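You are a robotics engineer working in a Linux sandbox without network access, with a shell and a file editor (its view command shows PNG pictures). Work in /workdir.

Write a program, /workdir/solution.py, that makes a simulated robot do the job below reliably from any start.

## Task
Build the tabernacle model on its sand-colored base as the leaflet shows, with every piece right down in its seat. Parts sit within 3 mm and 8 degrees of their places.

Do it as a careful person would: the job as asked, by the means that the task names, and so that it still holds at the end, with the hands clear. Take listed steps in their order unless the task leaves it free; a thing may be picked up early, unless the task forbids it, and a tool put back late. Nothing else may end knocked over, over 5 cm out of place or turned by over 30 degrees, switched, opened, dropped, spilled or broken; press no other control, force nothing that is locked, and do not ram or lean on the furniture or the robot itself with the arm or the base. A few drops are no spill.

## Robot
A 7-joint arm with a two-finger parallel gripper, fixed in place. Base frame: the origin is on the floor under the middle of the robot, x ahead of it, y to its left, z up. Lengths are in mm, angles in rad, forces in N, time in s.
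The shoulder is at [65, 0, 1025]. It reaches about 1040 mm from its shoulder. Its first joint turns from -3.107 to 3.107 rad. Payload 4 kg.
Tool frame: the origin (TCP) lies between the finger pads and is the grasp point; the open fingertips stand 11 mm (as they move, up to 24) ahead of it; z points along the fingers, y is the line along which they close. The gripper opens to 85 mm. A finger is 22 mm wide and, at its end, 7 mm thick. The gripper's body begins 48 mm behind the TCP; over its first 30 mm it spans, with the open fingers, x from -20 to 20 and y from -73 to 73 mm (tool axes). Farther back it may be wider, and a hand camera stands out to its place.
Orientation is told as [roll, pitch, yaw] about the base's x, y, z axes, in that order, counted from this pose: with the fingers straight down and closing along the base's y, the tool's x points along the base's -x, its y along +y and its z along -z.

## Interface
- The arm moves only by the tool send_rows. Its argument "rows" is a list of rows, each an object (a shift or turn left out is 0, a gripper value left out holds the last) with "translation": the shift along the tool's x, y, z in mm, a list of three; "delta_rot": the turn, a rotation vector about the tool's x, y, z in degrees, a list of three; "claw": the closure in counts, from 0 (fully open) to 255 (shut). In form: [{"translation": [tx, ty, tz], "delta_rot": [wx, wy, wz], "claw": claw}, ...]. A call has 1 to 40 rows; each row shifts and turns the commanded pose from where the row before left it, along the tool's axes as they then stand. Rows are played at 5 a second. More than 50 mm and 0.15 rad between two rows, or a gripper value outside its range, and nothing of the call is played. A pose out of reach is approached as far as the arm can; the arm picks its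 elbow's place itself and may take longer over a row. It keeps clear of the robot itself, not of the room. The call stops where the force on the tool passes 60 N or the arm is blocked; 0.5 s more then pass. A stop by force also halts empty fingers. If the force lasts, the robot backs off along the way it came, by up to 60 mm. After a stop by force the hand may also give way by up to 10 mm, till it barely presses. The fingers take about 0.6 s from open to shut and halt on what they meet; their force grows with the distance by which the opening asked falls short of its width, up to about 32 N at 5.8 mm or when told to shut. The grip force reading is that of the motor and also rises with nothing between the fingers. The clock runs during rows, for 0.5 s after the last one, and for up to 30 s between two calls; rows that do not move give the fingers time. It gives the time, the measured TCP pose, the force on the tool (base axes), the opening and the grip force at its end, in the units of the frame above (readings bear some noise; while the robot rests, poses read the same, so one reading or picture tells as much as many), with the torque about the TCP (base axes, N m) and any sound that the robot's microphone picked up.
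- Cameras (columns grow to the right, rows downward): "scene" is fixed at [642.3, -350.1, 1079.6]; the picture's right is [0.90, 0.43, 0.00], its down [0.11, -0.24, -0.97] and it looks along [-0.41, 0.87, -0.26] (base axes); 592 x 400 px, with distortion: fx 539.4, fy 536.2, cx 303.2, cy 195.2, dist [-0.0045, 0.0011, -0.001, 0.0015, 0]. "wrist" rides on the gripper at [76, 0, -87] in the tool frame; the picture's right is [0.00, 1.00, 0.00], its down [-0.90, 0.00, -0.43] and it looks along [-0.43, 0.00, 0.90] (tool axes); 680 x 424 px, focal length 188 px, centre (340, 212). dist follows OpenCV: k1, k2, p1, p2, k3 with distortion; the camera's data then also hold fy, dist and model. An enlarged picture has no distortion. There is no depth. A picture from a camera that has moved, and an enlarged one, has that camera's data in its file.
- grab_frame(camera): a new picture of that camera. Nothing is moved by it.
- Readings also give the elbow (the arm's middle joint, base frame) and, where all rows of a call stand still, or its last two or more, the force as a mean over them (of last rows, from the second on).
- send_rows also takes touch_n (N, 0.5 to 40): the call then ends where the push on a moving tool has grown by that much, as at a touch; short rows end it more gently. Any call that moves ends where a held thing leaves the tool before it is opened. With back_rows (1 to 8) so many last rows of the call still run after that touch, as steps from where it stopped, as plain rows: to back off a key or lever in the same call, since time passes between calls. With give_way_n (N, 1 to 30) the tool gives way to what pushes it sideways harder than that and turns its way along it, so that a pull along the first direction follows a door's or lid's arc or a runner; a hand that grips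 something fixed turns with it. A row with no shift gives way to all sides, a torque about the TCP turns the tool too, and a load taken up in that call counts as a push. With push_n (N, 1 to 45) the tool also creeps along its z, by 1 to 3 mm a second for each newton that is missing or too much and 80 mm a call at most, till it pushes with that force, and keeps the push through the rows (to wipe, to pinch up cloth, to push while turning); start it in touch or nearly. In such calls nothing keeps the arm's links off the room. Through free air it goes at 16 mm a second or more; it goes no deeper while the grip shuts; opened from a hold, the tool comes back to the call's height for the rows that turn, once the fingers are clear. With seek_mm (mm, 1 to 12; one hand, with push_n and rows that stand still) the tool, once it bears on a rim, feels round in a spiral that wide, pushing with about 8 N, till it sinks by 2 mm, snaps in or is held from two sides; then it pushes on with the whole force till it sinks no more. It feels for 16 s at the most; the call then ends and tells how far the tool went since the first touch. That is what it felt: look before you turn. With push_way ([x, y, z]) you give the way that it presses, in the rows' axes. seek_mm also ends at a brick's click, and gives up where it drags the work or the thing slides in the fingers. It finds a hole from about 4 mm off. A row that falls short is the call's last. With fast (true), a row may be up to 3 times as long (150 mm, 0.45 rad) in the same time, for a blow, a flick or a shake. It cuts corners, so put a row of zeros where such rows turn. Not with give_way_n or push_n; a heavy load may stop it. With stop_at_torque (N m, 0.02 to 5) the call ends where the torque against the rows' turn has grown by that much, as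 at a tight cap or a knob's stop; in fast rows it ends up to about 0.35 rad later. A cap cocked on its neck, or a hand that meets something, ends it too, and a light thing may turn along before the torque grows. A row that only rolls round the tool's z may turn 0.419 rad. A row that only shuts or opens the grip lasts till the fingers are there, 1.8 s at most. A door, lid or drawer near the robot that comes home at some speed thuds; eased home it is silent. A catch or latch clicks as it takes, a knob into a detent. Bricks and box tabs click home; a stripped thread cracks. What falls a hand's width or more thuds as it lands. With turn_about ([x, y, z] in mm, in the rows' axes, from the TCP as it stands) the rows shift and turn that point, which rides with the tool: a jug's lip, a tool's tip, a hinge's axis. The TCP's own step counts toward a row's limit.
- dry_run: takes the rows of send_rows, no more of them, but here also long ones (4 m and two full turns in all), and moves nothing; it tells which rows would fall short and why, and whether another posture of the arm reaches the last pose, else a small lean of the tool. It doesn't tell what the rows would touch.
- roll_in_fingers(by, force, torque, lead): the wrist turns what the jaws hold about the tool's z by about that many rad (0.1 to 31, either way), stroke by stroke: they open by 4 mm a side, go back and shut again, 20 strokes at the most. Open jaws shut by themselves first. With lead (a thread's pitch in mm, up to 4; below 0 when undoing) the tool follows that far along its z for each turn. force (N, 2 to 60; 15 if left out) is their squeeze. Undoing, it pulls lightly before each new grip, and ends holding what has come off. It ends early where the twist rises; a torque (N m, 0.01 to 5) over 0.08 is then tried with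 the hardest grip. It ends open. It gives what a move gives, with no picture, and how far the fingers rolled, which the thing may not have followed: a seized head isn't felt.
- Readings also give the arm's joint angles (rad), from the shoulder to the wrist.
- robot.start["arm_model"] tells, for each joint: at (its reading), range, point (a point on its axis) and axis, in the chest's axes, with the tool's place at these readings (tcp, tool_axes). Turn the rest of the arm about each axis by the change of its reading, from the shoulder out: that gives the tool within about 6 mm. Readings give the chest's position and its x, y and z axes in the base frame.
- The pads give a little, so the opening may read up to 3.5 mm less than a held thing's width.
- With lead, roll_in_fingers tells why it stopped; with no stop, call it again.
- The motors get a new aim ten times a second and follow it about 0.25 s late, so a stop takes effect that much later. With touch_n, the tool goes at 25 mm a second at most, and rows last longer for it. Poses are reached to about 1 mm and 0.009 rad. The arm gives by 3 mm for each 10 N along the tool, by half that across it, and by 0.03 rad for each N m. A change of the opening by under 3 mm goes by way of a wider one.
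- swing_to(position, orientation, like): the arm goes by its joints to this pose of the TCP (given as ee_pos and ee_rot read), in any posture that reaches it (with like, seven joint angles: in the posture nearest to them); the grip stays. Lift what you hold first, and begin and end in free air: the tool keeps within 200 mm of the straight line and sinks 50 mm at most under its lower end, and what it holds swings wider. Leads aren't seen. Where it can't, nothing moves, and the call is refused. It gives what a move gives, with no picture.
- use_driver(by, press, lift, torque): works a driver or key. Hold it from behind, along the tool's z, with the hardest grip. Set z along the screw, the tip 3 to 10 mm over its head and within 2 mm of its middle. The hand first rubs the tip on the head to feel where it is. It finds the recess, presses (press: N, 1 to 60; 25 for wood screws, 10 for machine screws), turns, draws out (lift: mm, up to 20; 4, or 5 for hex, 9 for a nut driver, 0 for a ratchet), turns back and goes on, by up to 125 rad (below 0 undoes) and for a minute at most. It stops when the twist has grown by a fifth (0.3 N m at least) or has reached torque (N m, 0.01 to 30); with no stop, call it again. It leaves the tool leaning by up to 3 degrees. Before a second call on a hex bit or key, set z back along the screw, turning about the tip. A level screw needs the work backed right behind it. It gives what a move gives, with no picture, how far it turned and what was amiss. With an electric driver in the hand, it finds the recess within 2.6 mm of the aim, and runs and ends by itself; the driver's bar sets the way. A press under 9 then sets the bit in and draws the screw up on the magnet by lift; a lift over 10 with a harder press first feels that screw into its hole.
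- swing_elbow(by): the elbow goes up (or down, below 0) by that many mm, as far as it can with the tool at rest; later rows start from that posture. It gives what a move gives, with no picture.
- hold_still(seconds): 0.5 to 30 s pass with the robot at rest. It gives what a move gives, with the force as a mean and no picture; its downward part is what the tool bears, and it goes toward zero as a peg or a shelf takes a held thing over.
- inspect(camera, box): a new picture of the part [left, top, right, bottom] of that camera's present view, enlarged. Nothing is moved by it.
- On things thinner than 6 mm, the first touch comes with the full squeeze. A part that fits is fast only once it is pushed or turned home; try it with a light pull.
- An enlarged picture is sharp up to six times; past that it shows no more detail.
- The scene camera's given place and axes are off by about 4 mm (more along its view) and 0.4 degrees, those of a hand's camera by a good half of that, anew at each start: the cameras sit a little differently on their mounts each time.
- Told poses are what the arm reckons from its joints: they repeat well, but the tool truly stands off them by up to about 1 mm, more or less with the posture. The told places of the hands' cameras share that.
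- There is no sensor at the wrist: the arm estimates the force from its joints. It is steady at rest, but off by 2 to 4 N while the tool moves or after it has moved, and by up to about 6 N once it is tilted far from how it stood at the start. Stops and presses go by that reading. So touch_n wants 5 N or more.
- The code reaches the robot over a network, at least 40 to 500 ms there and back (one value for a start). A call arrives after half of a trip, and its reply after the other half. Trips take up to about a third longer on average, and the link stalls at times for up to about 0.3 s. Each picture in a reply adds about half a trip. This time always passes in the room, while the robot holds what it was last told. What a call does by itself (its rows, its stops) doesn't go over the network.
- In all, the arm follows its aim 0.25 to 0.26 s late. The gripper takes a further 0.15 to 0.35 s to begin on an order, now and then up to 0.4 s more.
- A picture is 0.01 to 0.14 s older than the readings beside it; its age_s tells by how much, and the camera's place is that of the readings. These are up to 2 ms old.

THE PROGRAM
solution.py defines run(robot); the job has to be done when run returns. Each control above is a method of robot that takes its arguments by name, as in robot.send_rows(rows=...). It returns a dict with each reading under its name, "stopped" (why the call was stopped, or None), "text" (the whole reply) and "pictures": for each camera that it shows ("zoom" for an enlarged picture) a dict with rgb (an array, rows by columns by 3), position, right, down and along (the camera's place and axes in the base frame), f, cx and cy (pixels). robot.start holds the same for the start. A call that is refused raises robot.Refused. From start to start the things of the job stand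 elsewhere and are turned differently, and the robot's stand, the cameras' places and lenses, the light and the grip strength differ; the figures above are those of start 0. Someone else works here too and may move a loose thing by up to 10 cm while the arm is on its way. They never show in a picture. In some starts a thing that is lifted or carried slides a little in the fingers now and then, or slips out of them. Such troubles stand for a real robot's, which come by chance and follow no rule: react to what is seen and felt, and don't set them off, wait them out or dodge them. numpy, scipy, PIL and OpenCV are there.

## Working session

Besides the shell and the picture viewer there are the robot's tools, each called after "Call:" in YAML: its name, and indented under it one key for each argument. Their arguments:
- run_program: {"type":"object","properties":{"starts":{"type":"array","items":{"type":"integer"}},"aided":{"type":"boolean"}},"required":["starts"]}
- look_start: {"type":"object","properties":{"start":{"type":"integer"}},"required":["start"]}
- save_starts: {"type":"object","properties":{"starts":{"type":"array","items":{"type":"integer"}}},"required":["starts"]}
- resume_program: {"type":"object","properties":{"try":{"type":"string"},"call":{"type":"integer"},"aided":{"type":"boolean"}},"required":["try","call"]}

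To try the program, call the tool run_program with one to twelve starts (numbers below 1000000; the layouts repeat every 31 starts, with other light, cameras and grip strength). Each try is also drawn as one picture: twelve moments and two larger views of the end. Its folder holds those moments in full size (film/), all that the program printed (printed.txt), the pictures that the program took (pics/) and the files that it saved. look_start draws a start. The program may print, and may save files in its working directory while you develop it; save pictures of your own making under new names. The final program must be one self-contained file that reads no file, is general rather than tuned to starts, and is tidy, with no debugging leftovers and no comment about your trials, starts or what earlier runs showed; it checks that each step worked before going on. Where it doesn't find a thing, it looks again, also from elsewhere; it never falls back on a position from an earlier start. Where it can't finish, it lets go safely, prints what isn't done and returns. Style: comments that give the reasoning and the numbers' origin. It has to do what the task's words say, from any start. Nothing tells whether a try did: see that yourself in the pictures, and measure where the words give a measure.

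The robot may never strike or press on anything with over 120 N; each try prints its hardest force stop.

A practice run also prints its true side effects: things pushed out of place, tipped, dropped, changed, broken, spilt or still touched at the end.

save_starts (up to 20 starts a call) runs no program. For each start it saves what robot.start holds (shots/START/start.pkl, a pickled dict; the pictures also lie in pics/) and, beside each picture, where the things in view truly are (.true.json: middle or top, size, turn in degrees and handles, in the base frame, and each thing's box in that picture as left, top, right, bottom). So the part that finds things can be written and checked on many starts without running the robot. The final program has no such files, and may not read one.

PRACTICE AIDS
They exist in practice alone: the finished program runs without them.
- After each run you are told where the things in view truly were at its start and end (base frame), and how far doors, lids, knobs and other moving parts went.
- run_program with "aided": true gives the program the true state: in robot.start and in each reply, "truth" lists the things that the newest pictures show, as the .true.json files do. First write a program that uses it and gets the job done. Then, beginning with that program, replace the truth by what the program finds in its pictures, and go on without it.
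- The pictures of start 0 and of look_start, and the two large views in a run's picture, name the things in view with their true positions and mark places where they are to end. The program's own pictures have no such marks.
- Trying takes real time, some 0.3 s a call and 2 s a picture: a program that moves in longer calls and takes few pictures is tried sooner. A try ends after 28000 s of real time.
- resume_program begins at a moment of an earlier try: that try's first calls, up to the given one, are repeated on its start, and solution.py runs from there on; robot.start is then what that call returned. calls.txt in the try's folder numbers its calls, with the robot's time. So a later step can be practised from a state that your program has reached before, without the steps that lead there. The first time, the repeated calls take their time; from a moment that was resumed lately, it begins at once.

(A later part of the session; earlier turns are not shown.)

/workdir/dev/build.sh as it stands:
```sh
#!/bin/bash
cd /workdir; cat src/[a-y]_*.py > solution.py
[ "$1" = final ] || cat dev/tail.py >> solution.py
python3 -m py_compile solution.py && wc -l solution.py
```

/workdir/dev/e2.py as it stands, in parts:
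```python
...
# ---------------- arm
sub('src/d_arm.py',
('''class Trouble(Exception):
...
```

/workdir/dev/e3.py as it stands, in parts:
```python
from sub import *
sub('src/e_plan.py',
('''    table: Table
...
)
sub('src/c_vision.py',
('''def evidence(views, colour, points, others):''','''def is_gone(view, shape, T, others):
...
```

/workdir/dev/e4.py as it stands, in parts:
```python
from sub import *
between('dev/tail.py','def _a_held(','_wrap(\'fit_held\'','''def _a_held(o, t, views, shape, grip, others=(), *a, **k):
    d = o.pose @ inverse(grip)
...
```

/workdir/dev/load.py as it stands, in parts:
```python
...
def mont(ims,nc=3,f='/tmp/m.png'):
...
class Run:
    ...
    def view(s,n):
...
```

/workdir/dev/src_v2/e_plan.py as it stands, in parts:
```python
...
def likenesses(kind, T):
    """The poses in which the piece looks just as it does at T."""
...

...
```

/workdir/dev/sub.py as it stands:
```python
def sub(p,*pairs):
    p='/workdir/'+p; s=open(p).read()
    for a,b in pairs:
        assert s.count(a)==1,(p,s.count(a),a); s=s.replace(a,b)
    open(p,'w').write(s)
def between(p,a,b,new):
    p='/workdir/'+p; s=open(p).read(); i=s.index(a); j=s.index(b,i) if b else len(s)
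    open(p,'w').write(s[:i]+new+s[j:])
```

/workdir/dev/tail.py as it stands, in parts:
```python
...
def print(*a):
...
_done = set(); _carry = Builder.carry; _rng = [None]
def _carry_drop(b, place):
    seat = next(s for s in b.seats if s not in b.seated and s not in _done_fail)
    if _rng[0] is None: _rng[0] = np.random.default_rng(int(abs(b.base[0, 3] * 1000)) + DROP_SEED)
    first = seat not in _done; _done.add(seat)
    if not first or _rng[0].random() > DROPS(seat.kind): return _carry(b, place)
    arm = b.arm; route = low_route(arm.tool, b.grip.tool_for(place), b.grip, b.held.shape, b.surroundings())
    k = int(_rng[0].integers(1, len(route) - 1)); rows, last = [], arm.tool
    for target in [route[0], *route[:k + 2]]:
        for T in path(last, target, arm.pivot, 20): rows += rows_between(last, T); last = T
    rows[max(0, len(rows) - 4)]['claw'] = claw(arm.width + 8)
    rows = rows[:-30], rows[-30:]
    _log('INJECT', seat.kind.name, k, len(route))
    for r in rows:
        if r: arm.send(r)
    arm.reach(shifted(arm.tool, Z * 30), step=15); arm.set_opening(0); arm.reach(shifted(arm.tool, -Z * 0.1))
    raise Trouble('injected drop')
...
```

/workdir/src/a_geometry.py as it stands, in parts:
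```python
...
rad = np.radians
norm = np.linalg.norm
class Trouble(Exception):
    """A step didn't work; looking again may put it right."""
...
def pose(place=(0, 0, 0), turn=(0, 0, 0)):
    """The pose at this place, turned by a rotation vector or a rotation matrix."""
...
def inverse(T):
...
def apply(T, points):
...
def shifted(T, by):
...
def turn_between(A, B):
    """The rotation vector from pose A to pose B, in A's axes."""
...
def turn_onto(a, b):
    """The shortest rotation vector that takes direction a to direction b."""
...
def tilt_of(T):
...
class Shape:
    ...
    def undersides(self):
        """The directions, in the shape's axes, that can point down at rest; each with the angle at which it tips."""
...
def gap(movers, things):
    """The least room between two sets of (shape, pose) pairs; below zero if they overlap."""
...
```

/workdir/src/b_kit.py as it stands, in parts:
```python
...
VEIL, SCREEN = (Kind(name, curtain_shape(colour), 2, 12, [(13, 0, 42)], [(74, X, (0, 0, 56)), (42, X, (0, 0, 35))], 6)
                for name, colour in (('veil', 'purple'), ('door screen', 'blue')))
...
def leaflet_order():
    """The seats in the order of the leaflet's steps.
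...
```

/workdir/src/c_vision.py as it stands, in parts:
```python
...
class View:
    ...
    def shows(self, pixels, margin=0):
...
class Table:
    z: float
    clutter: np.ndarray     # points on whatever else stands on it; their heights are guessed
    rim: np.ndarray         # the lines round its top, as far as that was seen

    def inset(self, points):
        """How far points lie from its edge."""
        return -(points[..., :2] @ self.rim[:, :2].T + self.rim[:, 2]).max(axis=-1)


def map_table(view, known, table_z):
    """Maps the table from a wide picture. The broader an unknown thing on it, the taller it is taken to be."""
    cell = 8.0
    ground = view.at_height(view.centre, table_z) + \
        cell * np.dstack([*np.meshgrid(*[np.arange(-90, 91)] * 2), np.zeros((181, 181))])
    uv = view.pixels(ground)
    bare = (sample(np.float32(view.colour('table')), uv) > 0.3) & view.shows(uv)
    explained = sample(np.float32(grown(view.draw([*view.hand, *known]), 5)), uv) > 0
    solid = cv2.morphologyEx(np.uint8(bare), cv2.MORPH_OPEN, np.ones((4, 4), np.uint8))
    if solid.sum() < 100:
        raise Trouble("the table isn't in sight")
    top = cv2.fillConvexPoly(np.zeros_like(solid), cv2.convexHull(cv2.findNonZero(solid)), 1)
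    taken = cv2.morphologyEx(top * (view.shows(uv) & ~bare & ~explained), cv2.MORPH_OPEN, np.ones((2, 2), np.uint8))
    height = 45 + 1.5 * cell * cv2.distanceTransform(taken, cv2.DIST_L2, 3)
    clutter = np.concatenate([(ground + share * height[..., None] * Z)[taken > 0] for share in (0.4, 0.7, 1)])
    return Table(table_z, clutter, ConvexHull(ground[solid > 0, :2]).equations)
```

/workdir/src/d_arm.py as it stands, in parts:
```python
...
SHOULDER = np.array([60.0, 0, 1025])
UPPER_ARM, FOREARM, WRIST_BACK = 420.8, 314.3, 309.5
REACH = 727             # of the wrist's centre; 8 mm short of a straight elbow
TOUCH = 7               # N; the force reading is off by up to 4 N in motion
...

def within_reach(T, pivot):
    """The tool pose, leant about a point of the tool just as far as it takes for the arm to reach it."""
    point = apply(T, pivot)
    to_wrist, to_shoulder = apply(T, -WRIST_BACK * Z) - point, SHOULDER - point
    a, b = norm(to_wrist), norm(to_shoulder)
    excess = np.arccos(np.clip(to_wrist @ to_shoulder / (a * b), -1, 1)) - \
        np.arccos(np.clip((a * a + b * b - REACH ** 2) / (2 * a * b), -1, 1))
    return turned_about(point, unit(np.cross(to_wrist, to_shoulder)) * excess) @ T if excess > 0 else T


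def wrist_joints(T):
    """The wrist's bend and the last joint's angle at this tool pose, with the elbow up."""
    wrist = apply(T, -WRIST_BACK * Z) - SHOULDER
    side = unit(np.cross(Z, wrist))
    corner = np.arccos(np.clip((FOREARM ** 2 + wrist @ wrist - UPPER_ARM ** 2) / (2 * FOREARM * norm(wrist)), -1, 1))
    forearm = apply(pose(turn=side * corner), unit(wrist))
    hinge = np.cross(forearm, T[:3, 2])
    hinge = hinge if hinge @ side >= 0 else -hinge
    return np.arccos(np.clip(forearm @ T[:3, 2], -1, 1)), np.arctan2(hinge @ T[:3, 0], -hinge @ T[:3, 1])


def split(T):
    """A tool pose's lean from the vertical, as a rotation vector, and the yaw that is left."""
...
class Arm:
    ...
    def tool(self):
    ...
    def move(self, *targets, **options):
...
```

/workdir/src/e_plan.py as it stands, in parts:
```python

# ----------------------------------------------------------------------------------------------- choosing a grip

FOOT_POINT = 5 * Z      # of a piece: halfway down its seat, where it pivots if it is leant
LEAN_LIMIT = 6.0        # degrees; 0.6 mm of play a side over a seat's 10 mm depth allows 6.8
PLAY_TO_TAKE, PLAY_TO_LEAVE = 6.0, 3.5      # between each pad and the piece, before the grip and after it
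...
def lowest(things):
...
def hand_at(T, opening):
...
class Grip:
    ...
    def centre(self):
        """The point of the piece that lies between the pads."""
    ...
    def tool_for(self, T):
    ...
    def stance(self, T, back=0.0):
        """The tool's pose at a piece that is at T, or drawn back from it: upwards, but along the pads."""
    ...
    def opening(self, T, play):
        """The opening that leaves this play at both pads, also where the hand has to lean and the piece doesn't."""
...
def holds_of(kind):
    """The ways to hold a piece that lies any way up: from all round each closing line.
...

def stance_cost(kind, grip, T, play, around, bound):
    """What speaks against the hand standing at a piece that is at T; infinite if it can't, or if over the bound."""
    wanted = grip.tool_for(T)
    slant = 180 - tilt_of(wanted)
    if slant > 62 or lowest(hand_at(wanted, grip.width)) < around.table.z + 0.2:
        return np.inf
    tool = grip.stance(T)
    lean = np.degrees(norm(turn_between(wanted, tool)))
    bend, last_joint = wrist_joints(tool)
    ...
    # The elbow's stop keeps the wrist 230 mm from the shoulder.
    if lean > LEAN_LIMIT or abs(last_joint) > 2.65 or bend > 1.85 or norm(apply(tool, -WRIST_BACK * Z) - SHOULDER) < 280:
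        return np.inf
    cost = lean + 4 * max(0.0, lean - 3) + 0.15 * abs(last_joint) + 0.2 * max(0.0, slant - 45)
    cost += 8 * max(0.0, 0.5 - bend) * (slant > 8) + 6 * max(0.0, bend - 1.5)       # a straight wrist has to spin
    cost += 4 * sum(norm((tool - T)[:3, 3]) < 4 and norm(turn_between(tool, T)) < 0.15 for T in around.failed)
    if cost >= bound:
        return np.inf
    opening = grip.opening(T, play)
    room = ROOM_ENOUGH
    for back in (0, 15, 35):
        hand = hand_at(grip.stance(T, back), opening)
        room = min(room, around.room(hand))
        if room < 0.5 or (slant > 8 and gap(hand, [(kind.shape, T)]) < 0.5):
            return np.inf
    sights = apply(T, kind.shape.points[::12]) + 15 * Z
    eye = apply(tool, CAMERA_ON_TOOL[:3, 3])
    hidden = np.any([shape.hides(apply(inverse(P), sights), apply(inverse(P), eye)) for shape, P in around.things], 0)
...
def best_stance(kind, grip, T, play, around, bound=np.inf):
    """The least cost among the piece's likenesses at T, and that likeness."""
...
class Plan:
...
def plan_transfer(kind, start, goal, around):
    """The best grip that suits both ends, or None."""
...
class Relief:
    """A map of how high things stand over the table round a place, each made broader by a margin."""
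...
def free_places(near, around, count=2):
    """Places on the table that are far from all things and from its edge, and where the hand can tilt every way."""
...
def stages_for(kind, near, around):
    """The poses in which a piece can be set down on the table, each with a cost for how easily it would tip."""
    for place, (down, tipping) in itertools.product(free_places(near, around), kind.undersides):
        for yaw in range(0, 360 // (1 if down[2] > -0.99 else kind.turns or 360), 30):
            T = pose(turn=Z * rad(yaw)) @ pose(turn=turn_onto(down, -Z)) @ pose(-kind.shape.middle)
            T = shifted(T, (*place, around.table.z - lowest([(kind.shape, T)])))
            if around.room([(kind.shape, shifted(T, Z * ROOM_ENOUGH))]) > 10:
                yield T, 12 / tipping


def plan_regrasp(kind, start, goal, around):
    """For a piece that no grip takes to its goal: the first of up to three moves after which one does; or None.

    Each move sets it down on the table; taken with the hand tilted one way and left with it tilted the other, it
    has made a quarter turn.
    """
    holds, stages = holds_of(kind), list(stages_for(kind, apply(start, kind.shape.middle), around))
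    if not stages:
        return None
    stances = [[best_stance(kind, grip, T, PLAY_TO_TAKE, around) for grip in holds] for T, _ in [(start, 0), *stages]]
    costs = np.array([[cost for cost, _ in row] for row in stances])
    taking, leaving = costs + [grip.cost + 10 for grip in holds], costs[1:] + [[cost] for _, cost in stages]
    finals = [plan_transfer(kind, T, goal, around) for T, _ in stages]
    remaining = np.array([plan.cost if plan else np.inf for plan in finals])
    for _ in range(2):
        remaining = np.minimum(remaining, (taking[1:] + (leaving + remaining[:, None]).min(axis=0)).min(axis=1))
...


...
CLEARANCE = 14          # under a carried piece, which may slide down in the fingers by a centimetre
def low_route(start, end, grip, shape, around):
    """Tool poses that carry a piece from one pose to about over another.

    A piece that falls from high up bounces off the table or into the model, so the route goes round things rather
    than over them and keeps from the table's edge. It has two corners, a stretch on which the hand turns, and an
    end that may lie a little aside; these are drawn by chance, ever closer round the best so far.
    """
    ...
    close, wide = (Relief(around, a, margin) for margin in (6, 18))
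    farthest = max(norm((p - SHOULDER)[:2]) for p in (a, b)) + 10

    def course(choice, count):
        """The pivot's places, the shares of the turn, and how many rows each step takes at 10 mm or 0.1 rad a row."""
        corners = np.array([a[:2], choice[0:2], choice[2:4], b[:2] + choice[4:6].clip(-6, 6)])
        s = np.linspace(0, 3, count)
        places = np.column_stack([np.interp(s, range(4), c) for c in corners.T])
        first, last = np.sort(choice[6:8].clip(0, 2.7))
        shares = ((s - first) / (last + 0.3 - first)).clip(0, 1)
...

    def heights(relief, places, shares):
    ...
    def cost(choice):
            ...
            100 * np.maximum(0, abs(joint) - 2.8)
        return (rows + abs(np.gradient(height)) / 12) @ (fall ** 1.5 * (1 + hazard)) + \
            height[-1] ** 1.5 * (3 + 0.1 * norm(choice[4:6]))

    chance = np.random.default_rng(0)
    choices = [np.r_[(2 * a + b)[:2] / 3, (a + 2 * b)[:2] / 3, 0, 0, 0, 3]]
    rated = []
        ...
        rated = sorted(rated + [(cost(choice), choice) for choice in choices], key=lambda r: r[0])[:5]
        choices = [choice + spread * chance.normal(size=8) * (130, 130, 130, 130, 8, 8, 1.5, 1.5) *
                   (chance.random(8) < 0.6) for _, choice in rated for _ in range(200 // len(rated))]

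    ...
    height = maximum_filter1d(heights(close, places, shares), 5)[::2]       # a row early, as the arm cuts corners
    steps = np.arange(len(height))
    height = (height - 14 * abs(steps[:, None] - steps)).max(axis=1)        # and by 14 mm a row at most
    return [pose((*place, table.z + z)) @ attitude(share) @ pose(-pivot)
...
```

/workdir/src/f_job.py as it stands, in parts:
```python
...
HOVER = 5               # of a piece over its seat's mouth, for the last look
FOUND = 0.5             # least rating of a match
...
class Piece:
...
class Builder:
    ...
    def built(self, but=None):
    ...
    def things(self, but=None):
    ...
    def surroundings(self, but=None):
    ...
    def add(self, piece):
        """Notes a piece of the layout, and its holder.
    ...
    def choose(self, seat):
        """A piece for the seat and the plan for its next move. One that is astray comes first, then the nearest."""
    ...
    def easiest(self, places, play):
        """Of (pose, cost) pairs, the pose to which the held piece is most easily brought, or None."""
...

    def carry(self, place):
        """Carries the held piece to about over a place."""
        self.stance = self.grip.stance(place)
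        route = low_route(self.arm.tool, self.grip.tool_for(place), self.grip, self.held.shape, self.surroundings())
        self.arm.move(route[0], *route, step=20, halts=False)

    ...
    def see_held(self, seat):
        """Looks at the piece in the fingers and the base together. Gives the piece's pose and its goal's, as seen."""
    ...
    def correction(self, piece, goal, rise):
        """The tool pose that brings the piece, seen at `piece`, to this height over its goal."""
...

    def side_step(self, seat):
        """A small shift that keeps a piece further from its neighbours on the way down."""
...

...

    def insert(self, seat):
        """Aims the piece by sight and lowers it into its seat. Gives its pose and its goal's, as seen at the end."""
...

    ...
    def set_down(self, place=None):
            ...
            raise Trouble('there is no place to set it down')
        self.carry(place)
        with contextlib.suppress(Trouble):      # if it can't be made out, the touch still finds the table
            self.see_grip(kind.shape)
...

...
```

```bash
cd /workdir/dev && cat > state.py <<'EOF'
from load import *
KINDS={s.kind.name:s.kind for s in leaflet_order()}
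def state(name,upto=0):
    r=Run(name)
    class R: start={}
    b=Builder(R()); b.base=r.base; first=None
    for m in re.finditer(r'\[(\d+)\] FOUND (.*?) \[(.*?)\] (\S+)',r.log.split('PLAN')[0]):
        k=KINDS[m.group(2)]; b.add(Piece(k,pose([float(x) for x in m.group(3).split()],Z*rad(float(m.group(4)))),k.laid_out)); first=first or int(m.group(1))
    n=max(i for i in r.file if i<first and r.calls[i-1][1]['box'][2]-r.calls[i-1][1]['box'][0]>670)
    b.table=map_table(r.view(n),b.things(),b.table_z)
    for s in b.seats[:upto]: do(b,s)
    return b
def do(b,s):
    p=min((p for p in b.loose if p.kind is s.kind),key=lambda p:norm(p.pose[:2,3]-SHOULDER[:2])); b.loose.remove(p); b.seated[s]=s.pose
def relief_image(b,routes=(),pts=()):
    around=b.surroundings(); r=Relief(around,b.base[:3,3],0); im=cv2.applyColorMap((r.heights*2.5).clip(0,255).astype(np.uint8),cv2.COLORMAP_VIRIDIS)[...,::-1].copy()
    g=r.origin+r.cell*np.moveaxis(np.indices(r.heights.shape),0,-1); im[around.table.inset(g)<0]=30
    im=cv2.resize(im,None,fx=2,fy=2,interpolation=0)
    px=lambda q:tuple(int(x) for x in (2*(q[:2]-r.origin)/r.cell)[::-1])
    for p in routes:
        for q in p: cv2.circle(im,px(q),1,(255,int(np.clip(255-3*(q[2]-b.table_z-19),0,255)),0),-1)
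    for q in pts: cv2.circle(im,px(q),6,(255,255,255),1)
    return im[200:800,200:800][::-1,::-1]
EOF
cat > t_route.py <<'EOF'
from state import *
ims=[]
for name in sys.argv[1:]:
    b=state(name); routes=[]; im0=None; b0=state(name)
    for s in b.seats:
        t=time.time(); p,plan=b.choose(s); t1=time.time()
        b.loose.remove(p); g=plan.grip
        route=low_route(shifted(g.stance(plan.start),Z*14),g.tool_for(plan.goal),g,s.kind.shape,b.surroundings())
        P=np.array([apply(T,g.pivot) for T in route]); routes.append(P); h=P[:,2]-745
        room=min(b.surroundings().room([(s.kind.shape,T@g.piece),*hand_at(T,g.width)]) for T in route)
        print(s.kind.name,'cost %.1f tilt %.0f slide %.0f t%.1f %.1f'%(plan.cost,180-tilt_of(inverse(g.piece)),g.centre[0],t1-t,time.time()-t1),len(route),'room %.1f'%room,h[::max(1,len(h)//8)].round().astype(int),round(h[-1]))
        b.seated[s]=s.pose
    ims+=[relief_image(b0,routes[:14]),relief_image(b,routes[14:],free_places(b.base[:3,3],b.surroundings()))]
mont(ims,2)
EOF
python3 t_route.py 013_start2
```

```text
ark chest cost 0.3 tilt 0 slide 0 t0.1 1.9 20 room 12.0 [14 14 14 14 18 32 32 32 32 32] 32
ark cover cost 0.3 tilt 0 slide 0 t0.1 1.7 33 room 12.0 [14 14 14 14 14 26 32 53 53] 53
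lampstand cost 0.2 tilt 0 slide 0 t0.1 1.6 18 room 12.0 [15 19 33 33 33 33 33 33 33] 33
bread table cost 1.5 tilt 0 slide 0 t0.1 1.7 28 room 12.0 [14 14 14 18 32 32 32 32 32 32] 32
incense altar cost 0.8 tilt 0 slide 0 t0.0 1.6 22 room 12.0 [14 14 14 14 14 14 25 32 32 32 32] 32
pillar cost 0.2 tilt 0 slide 0 t0.1 1.8 47 room 8.1 [31 31 15 15 29 15 15 19 33 33] 33
pillar cost 0.1 tilt 0 slide 0 t0.1 1.8 46 room 9.3 [31 31 17 15 15 15 15 15 33 33] 33
pillar cost 0.0 tilt 0 slide 0 t0.1 1.7 19 room 12.0 [31 31 33 33 33 33 33 33 33 33] 33
pillar cost 0.1 tilt 0 slide 0 t0.1 1.8 26 room 12.0 [31 31 15 15 33 33 33 33 33] 33
veil cost 0.9 tilt 0 slide 0 t0.1 1.7 31 room 5.4 [30 30 30 30 15 15 33 33 63 77 91] 91
door screen cost 2.7 tilt 0 slide 0 t0.1 2.5 40 room 10.6 [30 30 16 15 15 15 35 91] 103
bronze altar cost 1.3 tilt 0 slide 0 t0.1 2.5 28 room 7.3 [14 14 14 14 14 14 32 32 32 32] 32
laver foot cost 0.4 tilt 0 slide 0 t0.2 1.7 22 room 12.0 [15 15 15 15 15 15 18 32 33 33 33] 33
laver basin cost 2.3 tilt 0 slide 0 t0.3 1.7 29 room 10.0 [26 26 16 14 14 14 21 32 40 50] 50
short wall cost 0.2 tilt 0 slide 0 t0.0 1.8 22 room 11.1 [30 30 30 30 30 30 20 32 32 32 32] 32
long wall cost 1.6 tilt 0 slide -7 t0.1 1.9 34 room 10.0 [ 30  30  30  30  20  69  98  98 102] 102
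long wall cost 0.4 tilt 0 slide 0 t0.0 2.7 56 room 10.0 [30 30 30 14 14 14 47 89] 98
long wall cost 2.3 tilt 10 slide -7 t0.2 2.6 32 room 11.1 [30 30 30 30 30 30 14 32] 32
long wall cost 1.7 tilt 20 slide 0 t0.0 2.5 49 room 11.7 [30 30 30 86 32 14 14 18 88] 88
```

View /tmp/m.png

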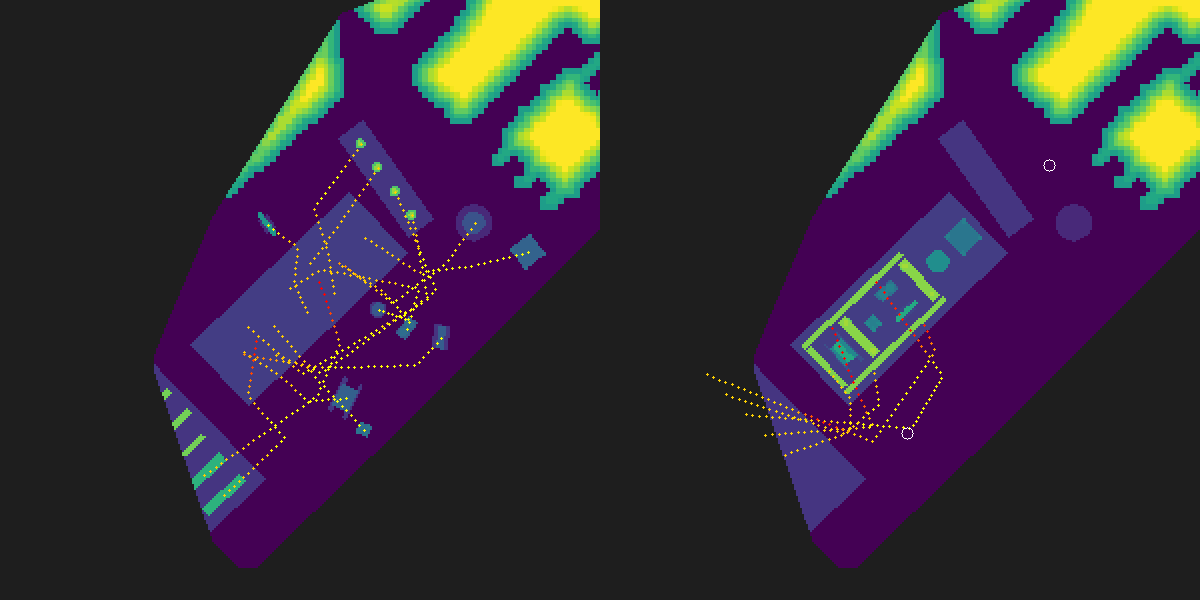

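```bash
cd /workdir/dev && cat > e5.py <<'EOF'
from sub import *
sub('src/c_vision.py',
('''    top = cv2.fillConvexPoly(np.zeros_like(solid), cv2.convexHull(cv2.findNonZero(solid)), 1)
    taken = cv2.morphologyEx(top * (view.shows(uv) & ~bare & ~explained), cv2.MORPH_OPEN, np.ones((2, 2), np.uint8))
''','''    on_top = np.concatenate([ground[solid > 0], *[apply(T, shape.corners) for shape, T in known]])
    table = Table(table_z, ConvexHull(cv2.boxPoints(cv2.minAreaRect(np.float32(on_top[:, :2])))).equations)
    taken = (table.inset(ground) > 2 * cell) & view.shows(uv) & ~bare & ~explained
    taken = cv2.morphologyEx(np.uint8(taken), cv2.MORPH_OPEN, np.ones((2, 2), np.uint8))
'''),
('''    clutter = np.concatenate([(ground + share * height[..., None] * Z)[taken > 0] for share in (0.4, 0.7, 1)])
    return Table(table_z, clutter, ConvexHull(ground[solid > 0, :2]).equations)
''','''    table.clutter = np.concatenate([(ground + share * height[..., None] * Z)[taken > 0] for share in (0.4, 0.7, 1)])
    return table
'''),
('''    clutter: np.ndarray     # points on whatever else stands on it; their heights are guessed
    rim: np.ndarray         # the lines round its top, as far as that was seen
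''','''    rim: np.ndarray                 # the four lines round its top, as far as that was seen
    clutter: np.ndarray = None      # points on whatever else stands on it; their heights are guessed
'''))
EOF
python3 e5.py; python3 t_route.py 013_start2 013_start9 | grep "wall\|screen"
```

```text
door screen cost 2.7 tilt 0 slide 0 t0.1 2.6 39 room 11.8 [ 30  30  30  15  15  15  15  33  77 103] 103
short wall cost 0.2 tilt 0 slide 0 t0.1 2.6 19 room 12.0 [30 30 30 30 30 32 32 32 32 32] 32
long wall cost 1.6 tilt 0 slide -7 t0.2 2.8 28 room 8.9 [30 39 81 95 88 46 14 14 32 32] 32
long wall cost 0.4 tilt 0 slide 0 t0.0 2.9 49 room 6.4 [30 30 30 14 14 14 14 46 88] 88
long wall cost 2.3 tilt 10 slide -7 t0.2 2.5 32 room 11.2 [30 30 30 30 30 30 14 32] 32
long wall cost 1.7 tilt 20 slide 0 t0.0 2.8 52 room 6.3 [30 30 30 30 30 14 14 14 88] 88
door screen cost 2.7 tilt 0 slide 0 t0.1 1.7 53 room 12.0 [29 29 14 14 14 14 14 32 64] 102
short wall cost 0.2 tilt 0 slide 0 t0.0 1.9 26 room 7.5 [29 29 29 29 13 13 13 31 31] 31
long wall cost 1.7 tilt 0 slide -7 t0.1 2.0 20 room 10.0 [29 38 66 94 96 96 96 96 97 97] 97
long wall cost 0.4 tilt 0 slide 0 t0.0 2.2 47 room 10.0 [29 29 29 13 13 13 16 60 88 97] 97
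long wall cost 1.8 tilt 0 slide 7 t0.1 2.2 34 room 8.6 [29 29 29 29 29 13 13 22 31] 31
long wall cost 1.7 tilt 20 slide 0 t0.1 2.5 47 room 8.1 [29 29 29 29 29 29 13 13 13 31] 31
```

View /tmp/m.png

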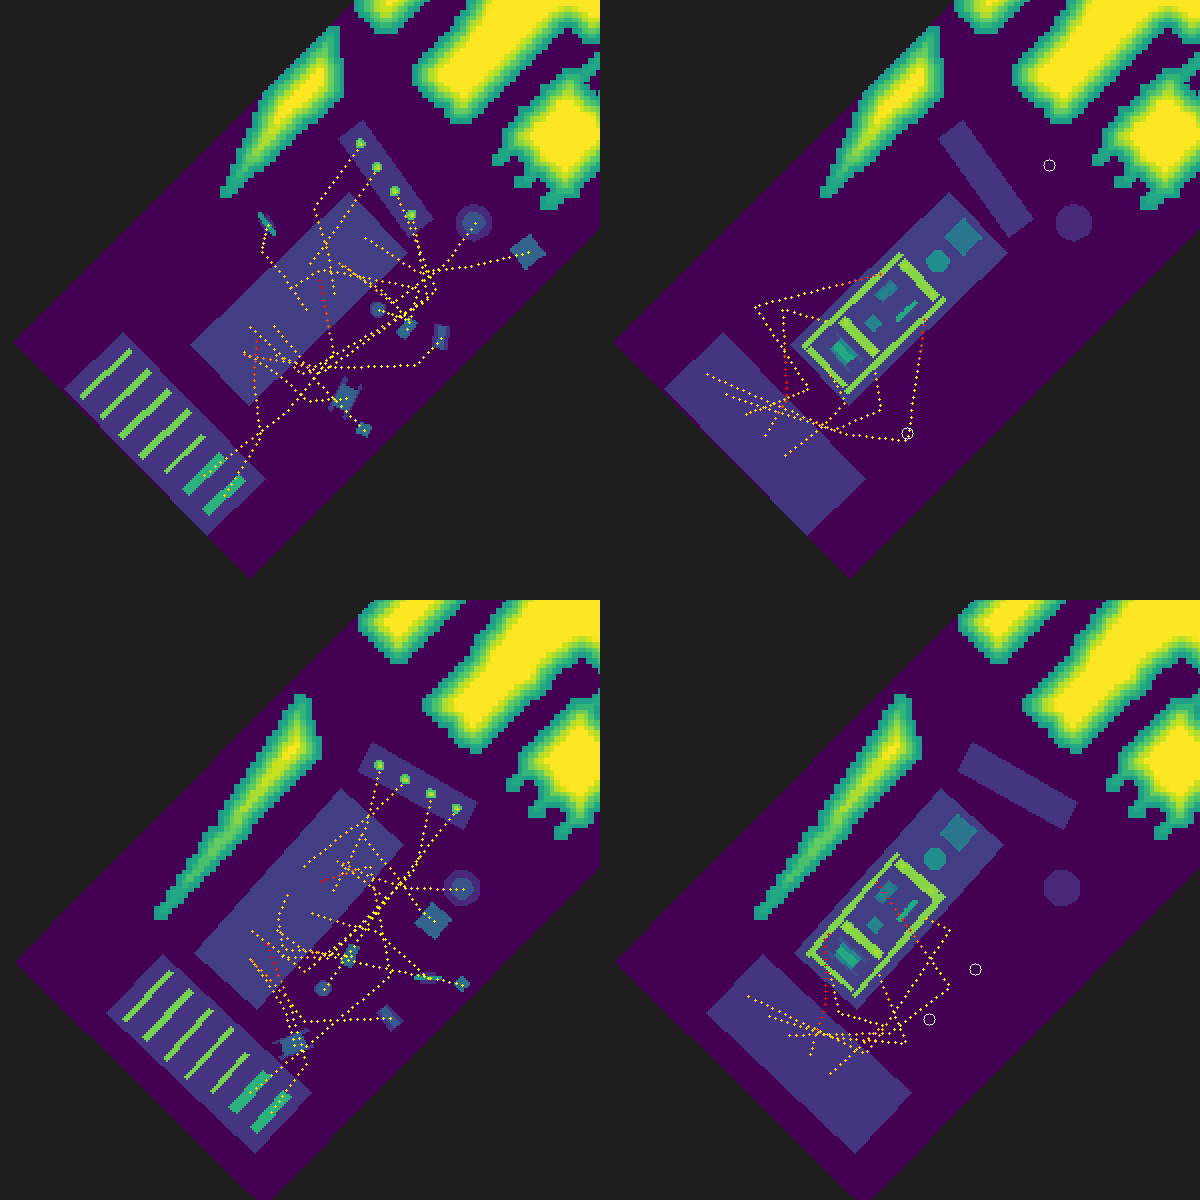

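```bash
cd /workdir/dev && cat > e6.py <<'EOF'
from sub import *
sub('src/e_plan.py',
('''carry a piece from one pose to about over another.''','''carry a piece from one pose to another, or to over it where it is hemmed in.'''),
('''It has two corners, a stretch on which the hand turns, and an
    end that may lie a little aside; these are drawn by chance, ever closer round the best so far.''',
'''It has two corners and a stretch on which the hand turns; these
    are drawn by chance, ever closer round the best so far.'''),
('''    farthest = max(norm((p - SHOULDER)[:2]) for p in (a, b)) + 10
''','''    farthest = max(750, *[norm((p - SHOULDER)[:2]) + 10 for p in (a, b)])       # at 750 the hand leans by 6 degrees
'''),
('b[:2] + choice[4:6].clip(-6, 6)])','b[:2]])'),
('choice[6:8].clip','choice[4:6].clip'),
('''(fall ** 1.5 * (1 + hazard)) + \\
            height[-1] ** 1.5 * (3 + 0.1 * norm(choice[4:6]))''','''(fall ** 1.5 * (1 + hazard))'''),
('/ 3, 0, 0, 0, 3]]','/ 3, 0, 3]]'),
('''chance.normal(size=8) * (130, 130, 130, 130, 8, 8, 1.5, 1.5) *
                   (chance.random(8) < 0.6) for _, choice in rated for _ in range(200 // len(rated))]''',
'''chance.normal(size=6) * (130, 130, 130, 130, 1.5, 1.5) * (chance.random(6) < 0.7)
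                   for _, choice in rated for _ in range(250 // len(rated))]'''),
('''    steps = np.arange(len(height))
''','''    height[-1] = max(height[-1], b[2] - table.z)
    steps = np.arange(len(height))
'''))
between('src/f_job.py','    def side_step(self','    def insert(self','''    def way_in(self, seat):
        """The level direction in which a piece over its seat gains most room from its neighbours; zero if it has none."""
        over = shifted(self.goal(seat), Z * (seat.kind.plunge + HOVER))

        def room(way):
            return sum(gap([(seat.kind.shape, shifted(over, way * by))], self.built()) for by in (3, 7, 12)) - norm(way)

        return max((self.base[:3, :3] @ (x, y, 0) for x in (0, -1, 1) for y in (0, -1, 1)), key=room)

    def approach(self, seat):
        """Brings the held piece to just over its seat, from the side where there is room."""
        arm, way, hover = self.arm, self.way_in(seat), seat.kind.plunge + HOVER
        goal = self.easiest([(self.goal(seat), 0)], PLAY_TO_LEAVE)
        if goal is None:
            raise Trouble('the grip leaves no room at the seat')
        self.carry(goal, 12 * way + Z * (hover + 9))
        over = shifted(self.correction(*self.see_held(seat), hover), 2 * way)
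        arm.move(shifted(over, Z * max(0, arm.tool[2, 3] - over[2, 3])), step=5, settle=1)
        arm.move(over, step=5, touch_n=TOUCH)

''')
sub('src/f_job.py',
('''    def carry(self, place):
        """Carries the held piece to about over a place."""
        self.stance = self.grip.stance(place)
        route = low_route(self.arm.tool, self.grip.tool_for(place), self.grip, self.held.shape, self.surroundings())
''','''    def carry(self, place, offset):
        self.stance, end = self.grip.stance(place), shifted(self.grip.tool_for(place), offset)
        route = low_route(self.arm.tool, end, self.grip, self.held.shape, self.surroundings())
'''),
('        self.carry(place)\n','        self.carry(place, Z * CLEARANCE)\n'))
sub('dev/tail.py',('def _carry_drop(b, place):','def _carry_drop(b, place, offset):'),('return _carry(b, place)','return _carry(b, place, offset)'),('low_route(arm.tool, b.grip.tool_for(place), b.grip','low_route(arm.tool, shifted(b.grip.tool_for(place), offset), b.grip'))
sub('dev/t_route.py',('g.tool_for(plan.goal),g','shifted(g.tool_for(plan.goal),12*b.way_in(s)+Z*(s.kind.plunge+14)),g'),("round(h[-1]))","round(h[-1]),(b.way_in(s)@b.base[:3,:3]).round())"))
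EOF
python3 e6.py; python3 t_route.py 013_start2 013_start9 | grep "wall\|screen\|veil" &
cat > t_regrasp.py <<'EOF'
from state import *
name=sys.argv[1]; rng=np.random.default_rng(1); done=set()
for i,s in enumerate(leaflet_order()):
    k=s.kind
    if k.name in done or k is SCREEN: continue
    done.add(k.name); b=state(name,i); s=b.seats[i]; p=min((p for p in b.loose if p.kind is k),key=lambda p:norm(p.pose[:2,3]-SHOULDER[:2])); b.loose.remove(p)
    around=b.surroundings(); place=next(free_places(b.base[:3,3],around,1))
    t=time.time(); n=len(holds_of(k)); print(k.name,n,'holds t%.1f'%(time.time()-t),len(list(stages_for(k,b.base[:3,3],around))),'stages',[(d.round(1).tolist(),round(a)) for d,a in k.undersides],flush=True)
    down=[d for d,a in k.undersides if d[2]>-.99][0]
    T=pose(turn=Z*rng.uniform(0,6.3))@pose(turn=turn_onto(down,-Z))@pose(-k.shape.middle); T=shifted(T,(*place,740-lowest([(k.shape,T)])+(1 if k.shape.pitch else 0)))
    for m in range(4):
        if plan_transfer(k,T,b.goal(s),around): print('   direct'); break
        t=time.time(); pl=plan_regrasp(k,T,b.goal(s),around)
        if pl is None: print('   none t%.0f'%(time.time()-t)); break
        g=pl.grip; print('   cost %.1f w%g slants %.0f %.0f'%(pl.cost,g.width,*[180-tilt_of(g.tool_for(P)) for P in (pl.start,pl.goal)]),'up',pl.start[2,:3],pl.goal[2,:3],'gcost %.1f t%.0f'%(g.cost,time.time()-t),flush=True); T=pl.goal
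EOF
timeout 500 python3 t_regrasp.py 013_start9 > /tmp/rg.txt; wait; cat /tmp/rg.txt
```

```text
veil cost 0.9 tilt 0 slide 0 t0.1 2.4 27 room 4.8 [30 30 30 30 15 33 35 77 77] 67 [-1. -0.  0.]
door screen cost 2.7 tilt 0 slide 0 t0.1 2.3 39 room 11.9 [30 30 30 15 15 15 15 33 77 91] 103 [-1. -0.  0.]
short wall cost 0.2 tilt 0 slide 0 t0.1 3.0 24 room 7.8 [30 30 30 30 14 14 18 32] 33 [0. 0. 0.]
long wall cost 1.6 tilt 0 slide -7 t0.1 3.3 27 room 8.5 [30 30 67 95 95 62 20 14 32] 33 [0. 1. 0.]
long wall cost 0.4 tilt 0 slide 0 t0.0 3.6 48 room 8.9 [30 30 30 14 14 14 14 32] 33 [1. 1. 0.]
long wall cost 2.3 tilt 10 slide -7 t0.2 3.5 30 room 11.0 [30 30 30 30 30 30 32 32 32 32] 33 [-0. -1.  0.]
long wall cost 1.7 tilt 20 slide 0 t0.0 3.6 47 room 9.3 [30 30 30 30 30 30 14 14 14 32] 33 [ 1. -1.  0.]
veil cost 1.0 tilt 0 slide 0 t0.1 2.9 41 room 4.8 [29 29 20 14 14 14 32 62 80] 80 [1. 0. 0.]
door screen cost 2.7 tilt 0 slide 0 t0.1 2.8 51 room 4.8 [29 29 14 14 14 14 14 32 66] 80 [1. 0. 0.]
short wall cost 0.2 tilt 0 slide 0 t0.0 3.4 22 room 12.0 [29 29 29 29 29 29 31 31 31 31 31] 32 [0. 0. 0.]
long wall cost 1.7 tilt 0 slide -7 t0.2 3.3 23 room 10.9 [29 38 66 94 96 96 96 96 96 82 54 32] 32 [0. 1. 0.]
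long wall cost 0.4 tilt 0 slide 0 t0.0 3.3 53 room 6.8 [29 29 29 13 13 54 61 61 73] 73 [1. 1. 0.]
long wall cost 1.8 tilt 0 slide 7 t0.2 3.6 33 room 7.3 [29 29 29 29 29 13 13 22 32] 32 [-0. -1.  0.]
long wall cost 1.7 tilt 20 slide 0 t0.1 3.9 44 room 11.8 [29 29 29 29 29 13 13 13 17] 32 [ 1. -1.  0.]
ark chest 462 holds t0.7 180 stages [([0.0, 0.0, -1.0], 36), ([0.0, 0.0, 1.0], 36), ([0.0, -1.0, 0.2], 7), ([-0.8, 0.0, 0.6], 7), ([-0.8, 0.0, -0.6], 6), ([0.0, -1.0, -0.2], 5), ([0.0, -1.0, 0.0], 5), ([-1.0, 0.0, 0.0], 2)]
   cost 31.2 w34 slants 45 33 up [-0.  0. -1.] [ 0.    0.98 -0.2 ] gcost 1.5 t184
   cost 17.7 w34 slants 57 45 up [ 0.    0.98 -0.2 ] [0. 0. 1.] gcost 1.0 t187
   direct
ark cover 318 holds t0.2 180 stages [([0.0, 0.0, -1.0], 32), ([0.0, -1.0, 0.0], 19), ([-0.4, 0.0, 0.9], 13), ([-1.0, 0.0, 0.0], 13), ([-0.9, 0.0, -0.5], 9), ([0.0, -0.9, -0.5], 9), ([0.0, -0.9, 0.4], 6), ([0.0, 0.0, 1.0], 5)]
   cost 25.3 w34 slants 0 32 up [0. 1. 0.] [0.   0.85 0.52] gcost 1.5 t110
```

```bash
cd /workdir/dev && cat > t_prof.py <<'EOF'
from state import *
import cProfile,pstats
b=state('013_start9',0); s=b.seats[0]; k=s.kind; p=[p for p in b.loose if p.kind is k][0]; b.loose.remove(p); around=b.surroundings()
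st=list(stages_for(k,b.base[:3,3],around))[::12]; H=holds_of(k)
def f(): return np.array([[best_stance(k,g,T,6,around)[0] for g in H] for T,_ in st])
pr=cProfile.Profile(); c=pr.runcall(f); print(np.isfinite(c).sum(axis=1)); pstats.Stats(pr).sort_stats('cumtime').print_stats(16)
EOF
python3 t_prof.py | cut -c1-130 | grep -v "^$"
```

```text
[ 64  44 107  67 103  94 149 102  54  78  92 141 120 148 161]
         11522765 function calls in 19.282 seconds
   Ordered by: cumulative time
   List reduced from 149 to 16 due to restriction <16>
   ncalls  tottime  percall  cumtime  percall filename:lineno(function)
        1    0.008    0.008   19.282   19.282 /workdir/dev/t_prof.py:5(f)
     6930    0.024    0.000   19.274    0.003 /tmp/tmpq_wrw4w_/sol.py:1331(best_stance)
    13860    0.219    0.000   18.912    0.001 /tmp/tmpq_wrw4w_/sol.py:1299(stance_cost)
     9547    0.725    0.000   10.400    0.001 /tmp/tmpq_wrw4w_/sol.py:223(gap)
     5272    0.011    0.000    8.737    0.002 /tmp/tmpq_wrw4w_/sol.py:1219(room)
    80552    1.985    0.000    5.816    0.000 /tmp/tmpq_wrw4w_/sol.py:211(distance)
   675618    3.233    0.000    3.370    0.000 /tmp/tmpq_wrw4w_/sol.py:45(apply)
    35222    0.310    0.000    3.317    0.000 /tmp/tmpq_wrw4w_/sol.py:203(hides)
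   459375    3.048    0.000    3.048    0.000 {method 'reduce' of 'numpy.ufunc' objects}
    99601    0.740    0.000    1.791    0.000 /tmp/tmpq_wrw4w_/sol.py:111(depth)
   179122    0.725    0.000    1.647    0.000 /tmp/tmpq_wrw4w_/sol.py:41(inverse)
```

```bash
cd /workdir/dev && cat > e7.py <<'EOF'
from sub import *
between('src/e_plan.py','def stance_cost(','    opening = grip.opening(T, play)\n','''def posture_cost(grip, T, table_z):
    """How awkward it is for the arm to grip a piece that is at T; infinite if it can't."""
    wanted = grip.tool_for(T)
    slant = slant_of(wanted)
    if slant > 62 or lowest(hand_at(wanted, grip.width)) < table_z + 0.2:
        return np.inf
    tool = within_reach(wanted, grip.pivot)
    lean = np.degrees(np.arccos(min(1, tool[:3, 2] @ wanted[:3, 2])))
    bend, last_joint = wrist_joints(tool)
    # The last joint stops at 3.05 and the wrist at 2.04; the elbow's swivel, which the arm picks, takes some of that.
    # The elbow's stop keeps the wrist 230 mm from the shoulder.
    if lean > LEAN_LIMIT or abs(last_joint) > 2.65 or bend > 1.85 or norm(wrist_centre(tool)) < 280:
        return np.inf
    return lean + 4 * max(0.0, lean - 3) + 0.15 * abs(last_joint) + 0.2 * max(0.0, slant - 45) + \\
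        8 * max(0.0, 0.5 - bend) * (slant > 8) + 6 * max(0.0, bend - 1.5)       # a straight wrist has to spin


def stance_cost(kind, grip, T, play, around, bound):
    """What speaks against the hand standing at a piece that is at T; infinite if it can't, or if over the bound."""
    cost = posture_cost(grip, T, around.table.z)
    if cost >= bound:
        return np.inf
    tool = grip.stance(T)
    slant = slant_of(tool)
    cost += 4 * sum(norm((tool - P)[:3, 3]) < 4 and norm(turn_between(tool, P)) < 0.15 for P in around.failed)
''')
between('src/e_plan.py','    stances = [[best_stance','\n\n# ------','''    grip_costs, tipping = np.array([grip.cost + 10 for grip in holds]), np.array([[cost] for _, cost in stages])

    def stances(T):
        costs, likes = zip(*[best_stance(kind, grip, T, PLAY_TO_TAKE, around) for grip in holds])
        return np.array(costs), likes

    taking, starts = stances(start)
    finals = [plan.cost if plan else np.inf for plan in [plan_transfer(kind, T, goal, around) for T, _ in stages]]
    # The table is mostly free there, so a stage is judged by the arm's posture alone until a plan picks it.
    costs = np.array([[min(posture_cost(grip, like, around.table.z) for like in likes) for grip in holds]
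                      for likes in [kind.likenesses(T) for T, _ in stages]])
    goals = {}
    while True:
        remaining = np.array(finals)
        for _ in range(2):
            onwards = grip_costs + (costs + tipping + remaining[:, None]).min(axis=0)
            remaining = np.minimum(remaining, (costs + onwards).min(axis=1))
        total = taking + grip_costs + costs + tipping + remaining[:, None]
        i, j = np.unravel_index(total.argmin(), total.shape)
        if total[i, j] == np.inf:
            return None
        if i in goals:
            return Plan(holds[j], starts[j], goals[i][j], total[i, j], staging=True)
        costs[i], goals[i] = stances(stages[i][0])
''')
sub('src/e_plan.py',('kind.undersides):\n        for yaw in range(0, 360 // (1 if down[2] > -0.99 else kind.turns or 360), 30):','kind.undersides[:5]):\n        for yaw in range(0, 360 // (1 if down[2] > -0.99 else kind.turns or 360), 45):'))
sub('src/d_arm.py',
('''def within_reach(T, pivot):''','''def slant_of(tool):
    return 180 - tilt_of(tool)


def wrist_centre(tool):
    """From the shoulder."""
    return apply(tool, -WRIST_BACK * Z) - SHOULDER


def within_reach(T, pivot):'''),
('''    point = apply(T, pivot)
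    to_wrist, to''','''    if norm(wrist_centre(T)) <= REACH:
        return T
    point = apply(T, pivot)
    to_wrist, to'''),
('''* excess) @ T if excess > 0 else T''','''* excess) @ T'''),
('''    wrist = apply(T, -WRIST_BACK * Z) - SHOULDER
''','''    wrist = wrist_centre(T)
'''))
EOF
python3 e7.py; (timeout 560 python3 t_regrasp.py 013_start9 > /tmp/rg.txt &) ; ./build.sh
```

```text
2242 solution.py
```

Call:
run_program:
  starts: [9,11,7]
  aided: true

```text
start 9: the program ran to its end; ended at 1156 s after 514 calls; force stops 0; side effects: none; picture: runs/017_start9/film.png
truly, at the start (base frame, mm): tabernacle base middle [396.0, 497.0, 749.0], turned -42.0 degrees; long wall middle [164.0, 632.0, 784.0], turned -44.0 degrees; long wall middle [194.0, 663.0, 784.0], turned -44.0 degrees; long wall middle [223.0, 693.0, 784.0], turned -44.0 degrees; long wall middle [252.0, 723.0, 784.0], turned -44.0 degrees; short wall middle [135.0, 602.0, 784.0], turned -44.0 degrees; pillar middle [532.0, 260.0, 786.0], turned -30.0 degrees; pillar middle [554.0, 298.0, 786.0], turned -30.0 degrees; veil middle [77.0, 542.0, 776.0], turned -44.0 degrees; pillar middle [576.0, 336.0, 786.0], turned -30.0 degrees; pillar middle [598.0, 375.0, 786.0], turned -30.0 degrees; door screen middle [106.0, 572.0, 776.0], turned -44.0 degrees; ark chest middle [178.0, 505.0, 755.0], turned 21.0 degrees; winged ark cover middle [218.0, 361.0, 755.0], turned -49.0 degrees; incense altar middle [268.0, 253.0, 760.0], turned -137.0 degrees; bronze altar middle [363.0, 295.0, 758.0], turned -40.0 degrees
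truly, at the end (base frame, mm): tabernacle base middle [396.0, 497.0, 749.0], turned -42.0 degrees; long wall middle [350.0, 601.0, 786.0], turned -42.0 degrees; long wall middle [426.0, 532.0, 786.0], turned -41.0 degrees; long wall middle [288.0, 532.0, 786.0], turned 138.0 degrees; long wall middle [365.0, 464.0, 786.0], turned -42.0 degrees; short wall middle [286.0, 597.0, 786.0], turned -132.0 degrees; pillar middle [355.0, 574.0, 788.0], turned 4.0 degrees; pillar middle [316.0, 530.0, 788.0], turned -31.0 degrees; veil middle [335.0, 552.0, 794.0], turned -132.0 degrees; pillar middle [446.0, 492.0, 788.0], turned -21.0 degrees; pillar middle [408.0, 448.0, 788.0], turned 19.0 degrees; door screen middle [427.0, 470.0, 794.0], turned -132.0 degrees; ark chest middle [310.0, 575.0, 763.0], turned -42.0 degrees; winged ark cover middle [310.0, 575.0, 787.0], turned -42.0 degrees; incense altar middle [357.0, 532.0, 768.0], turned -42.0 degrees; bronze altar middle [497.0, 408.0, 766.0], turned -42.0 degrees
[42] ark chest: it isn't where it was
[321] laver foot: the base isn't where it was
[350] laver foot: the base isn't where it was
seated 19 calls 514 real 1703 cpu 295

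start 11: the program ran to its end; ended at 1008 s after 462 calls; force stops 0; side effects: none; picture: runs/017_start11/film.png
truly, at the start (base frame, mm): tabernacle base middle [376.0, 562.0, 749.0], turned -39.0 degrees; long wall middle [160.0, 709.0, 784.0], turned -51.0 degrees; long wall middle [193.0, 735.0, 784.0], turned -51.0 degrees; long wall middle [225.0, 761.0, 784.0], turned -51.0 degrees; long wall middle [258.0, 788.0, 784.0], turned -51.0 degrees; short wall middle [127.0, 682.0, 784.0], turned -51.0 degrees; pillar middle [477.0, 354.0, 786.0], turned -46.0 degrees; pillar middle [509.0, 385.0, 786.0], turned -46.0 degrees; veil middle [62.0, 630.0, 776.0], turned -51.0 degrees; pillar middle [541.0, 415.0, 786.0], turned -46.0 degrees; pillar middle [572.0, 446.0, 786.0], turned -46.0 degrees; door screen middle [94.0, 656.0, 776.0], turned -51.0 degrees; ark chest middle [186.0, 574.0, 755.0], turned -132.0 degrees; winged ark cover middle [265.0, 311.0, 755.0], turned 8.0 degrees; incense altar middle [161.0, 449.0, 760.0], turned 124.0 degrees; bronze altar middle [446.0, 227.0, 758.0], turned 62.0 degrees
truly, at the end (base frame, mm): tabernacle base middle [376.0, 562.0, 749.0], turned -39.0 degrees; long wall middle [325.0, 663.0, 786.0], turned 141.0 degrees; long wall middle [405.0, 599.0, 786.0], turned -39.0 degrees; long wall middle [267.0, 591.0, 786.0], turned 141.0 degrees; long wall middle [347.0, 526.0, 786.0], turned -39.0 degrees; short wall middle [261.0, 656.0, 786.0], turned -129.0 degrees; pillar middle [331.0, 636.0, 788.0], turned -10.0 degrees; pillar middle [294.0, 591.0, 788.0], turned -48.0 degrees; veil middle [313.0, 614.0, 794.0], turned -129.0 degrees; pillar middle [426.0, 558.0, 788.0],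 turned -49.0 degrees; pillar middle [390.0, 514.0, 788.0], turned 6.0 degrees; door screen middle [408.0, 537.0, 794.0], turned -129.0 degrees; ark chest middle [286.0, 635.0, 763.0], turned 141.0 degrees; winged ark cover middle [286.0, 636.0, 787.0], turned -39.0 degrees; incense altar middle [335.0, 596.0, 768.0], turned 51.0 degrees; bronze altar middle [481.0, 477.0, 766.0], turned 51.0 degrees
[317] laver basin: the base isn't where it was
seated 19 calls 462 real 1562 cpu 269

start 7: the program ran to its end; ended at 906 s after 432 calls; force stops 0; side effects: none; picture: runs/017_start7/film.png
truly, at the start (base frame, mm): tabernacle base middle [542.0, 499.0, 749.0], turned -42.0 degrees; long wall middle [273.0, 635.0, 784.0], turned -45.0 degrees; long wall middle [302.0, 665.0, 784.0], turned -45.0 degrees; long wall middle [332.0, 695.0, 784.0], turned -45.0 degrees; long wall middle [361.0, 725.0, 784.0], turned -45.0 degrees; short wall middle [243.0, 605.0, 784.0], turned -45.0 degrees; pillar middle [632.0, 268.0, 786.0], turned -41.0 degrees; pillar middle [661.0, 302.0, 786.0], turned -41.0 degrees; veil middle [185.0, 545.0, 776.0], turned -45.0 degrees; pillar middle [689.0, 335.0, 786.0], turned -41.0 degrees; pillar middle [718.0, 368.0, 786.0], turned -41.0 degrees; door screen middle [214.0, 575.0, 776.0], turned -45.0 degrees; ark chest middle [345.0, 331.0, 755.0], turned -162.0 degrees; winged ark cover middle [448.0, 412.0, 755.0], turned 90.0 degrees; incense altar middle [328.0, 423.0, 760.0], turned -175.0 degrees; bronze altar middle [393.0, 467.0, 758.0], turned -177.0 degrees
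truly, at the end (base frame, mm): tabernacle base middle [542.0, 499.0, 749.0], turned -42.0 degrees; long wall middle [497.0, 603.0, 786.0], turned -42.0 degrees; long wall middle [572.0, 534.0, 786.0], turned -42.0 degrees; long wall middle [435.0, 534.0, 786.0], turned 138.0 degrees; long wall middle [510.0, 465.0, 786.0], turned 138.0 degrees; short wall middle [432.0, 599.0, 786.0], turned -133.0 degrees; pillar middle [501.0, 575.0, 788.0], turned -45.0 degrees; pillar middle [462.0, 532.0, 788.0], turned -34.0 degrees; veil middle [481.0, 554.0, 794.0], turned -133.0 degrees; pillar middle [592.0, 493.0, 788.0], turned -33.0 degrees; pillar middle [553.0, 450.0, 788.0], turned -90.0 degrees; door screen middle [573.0, 471.0, 794.0], turned -132.0 degrees; ark chest middle [457.0, 577.0, 763.0], turned 138.0 degrees; winged ark cover middle [457.0, 577.0, 787.0], turned 138.0 degrees; incense altar middle [503.0, 534.0, 768.0], turned -132.0 degrees; bronze altar middle [641.0, 409.0, 766.0], turned 138.0 degrees
seated 19 calls 432 real 1469 cpu 246
```

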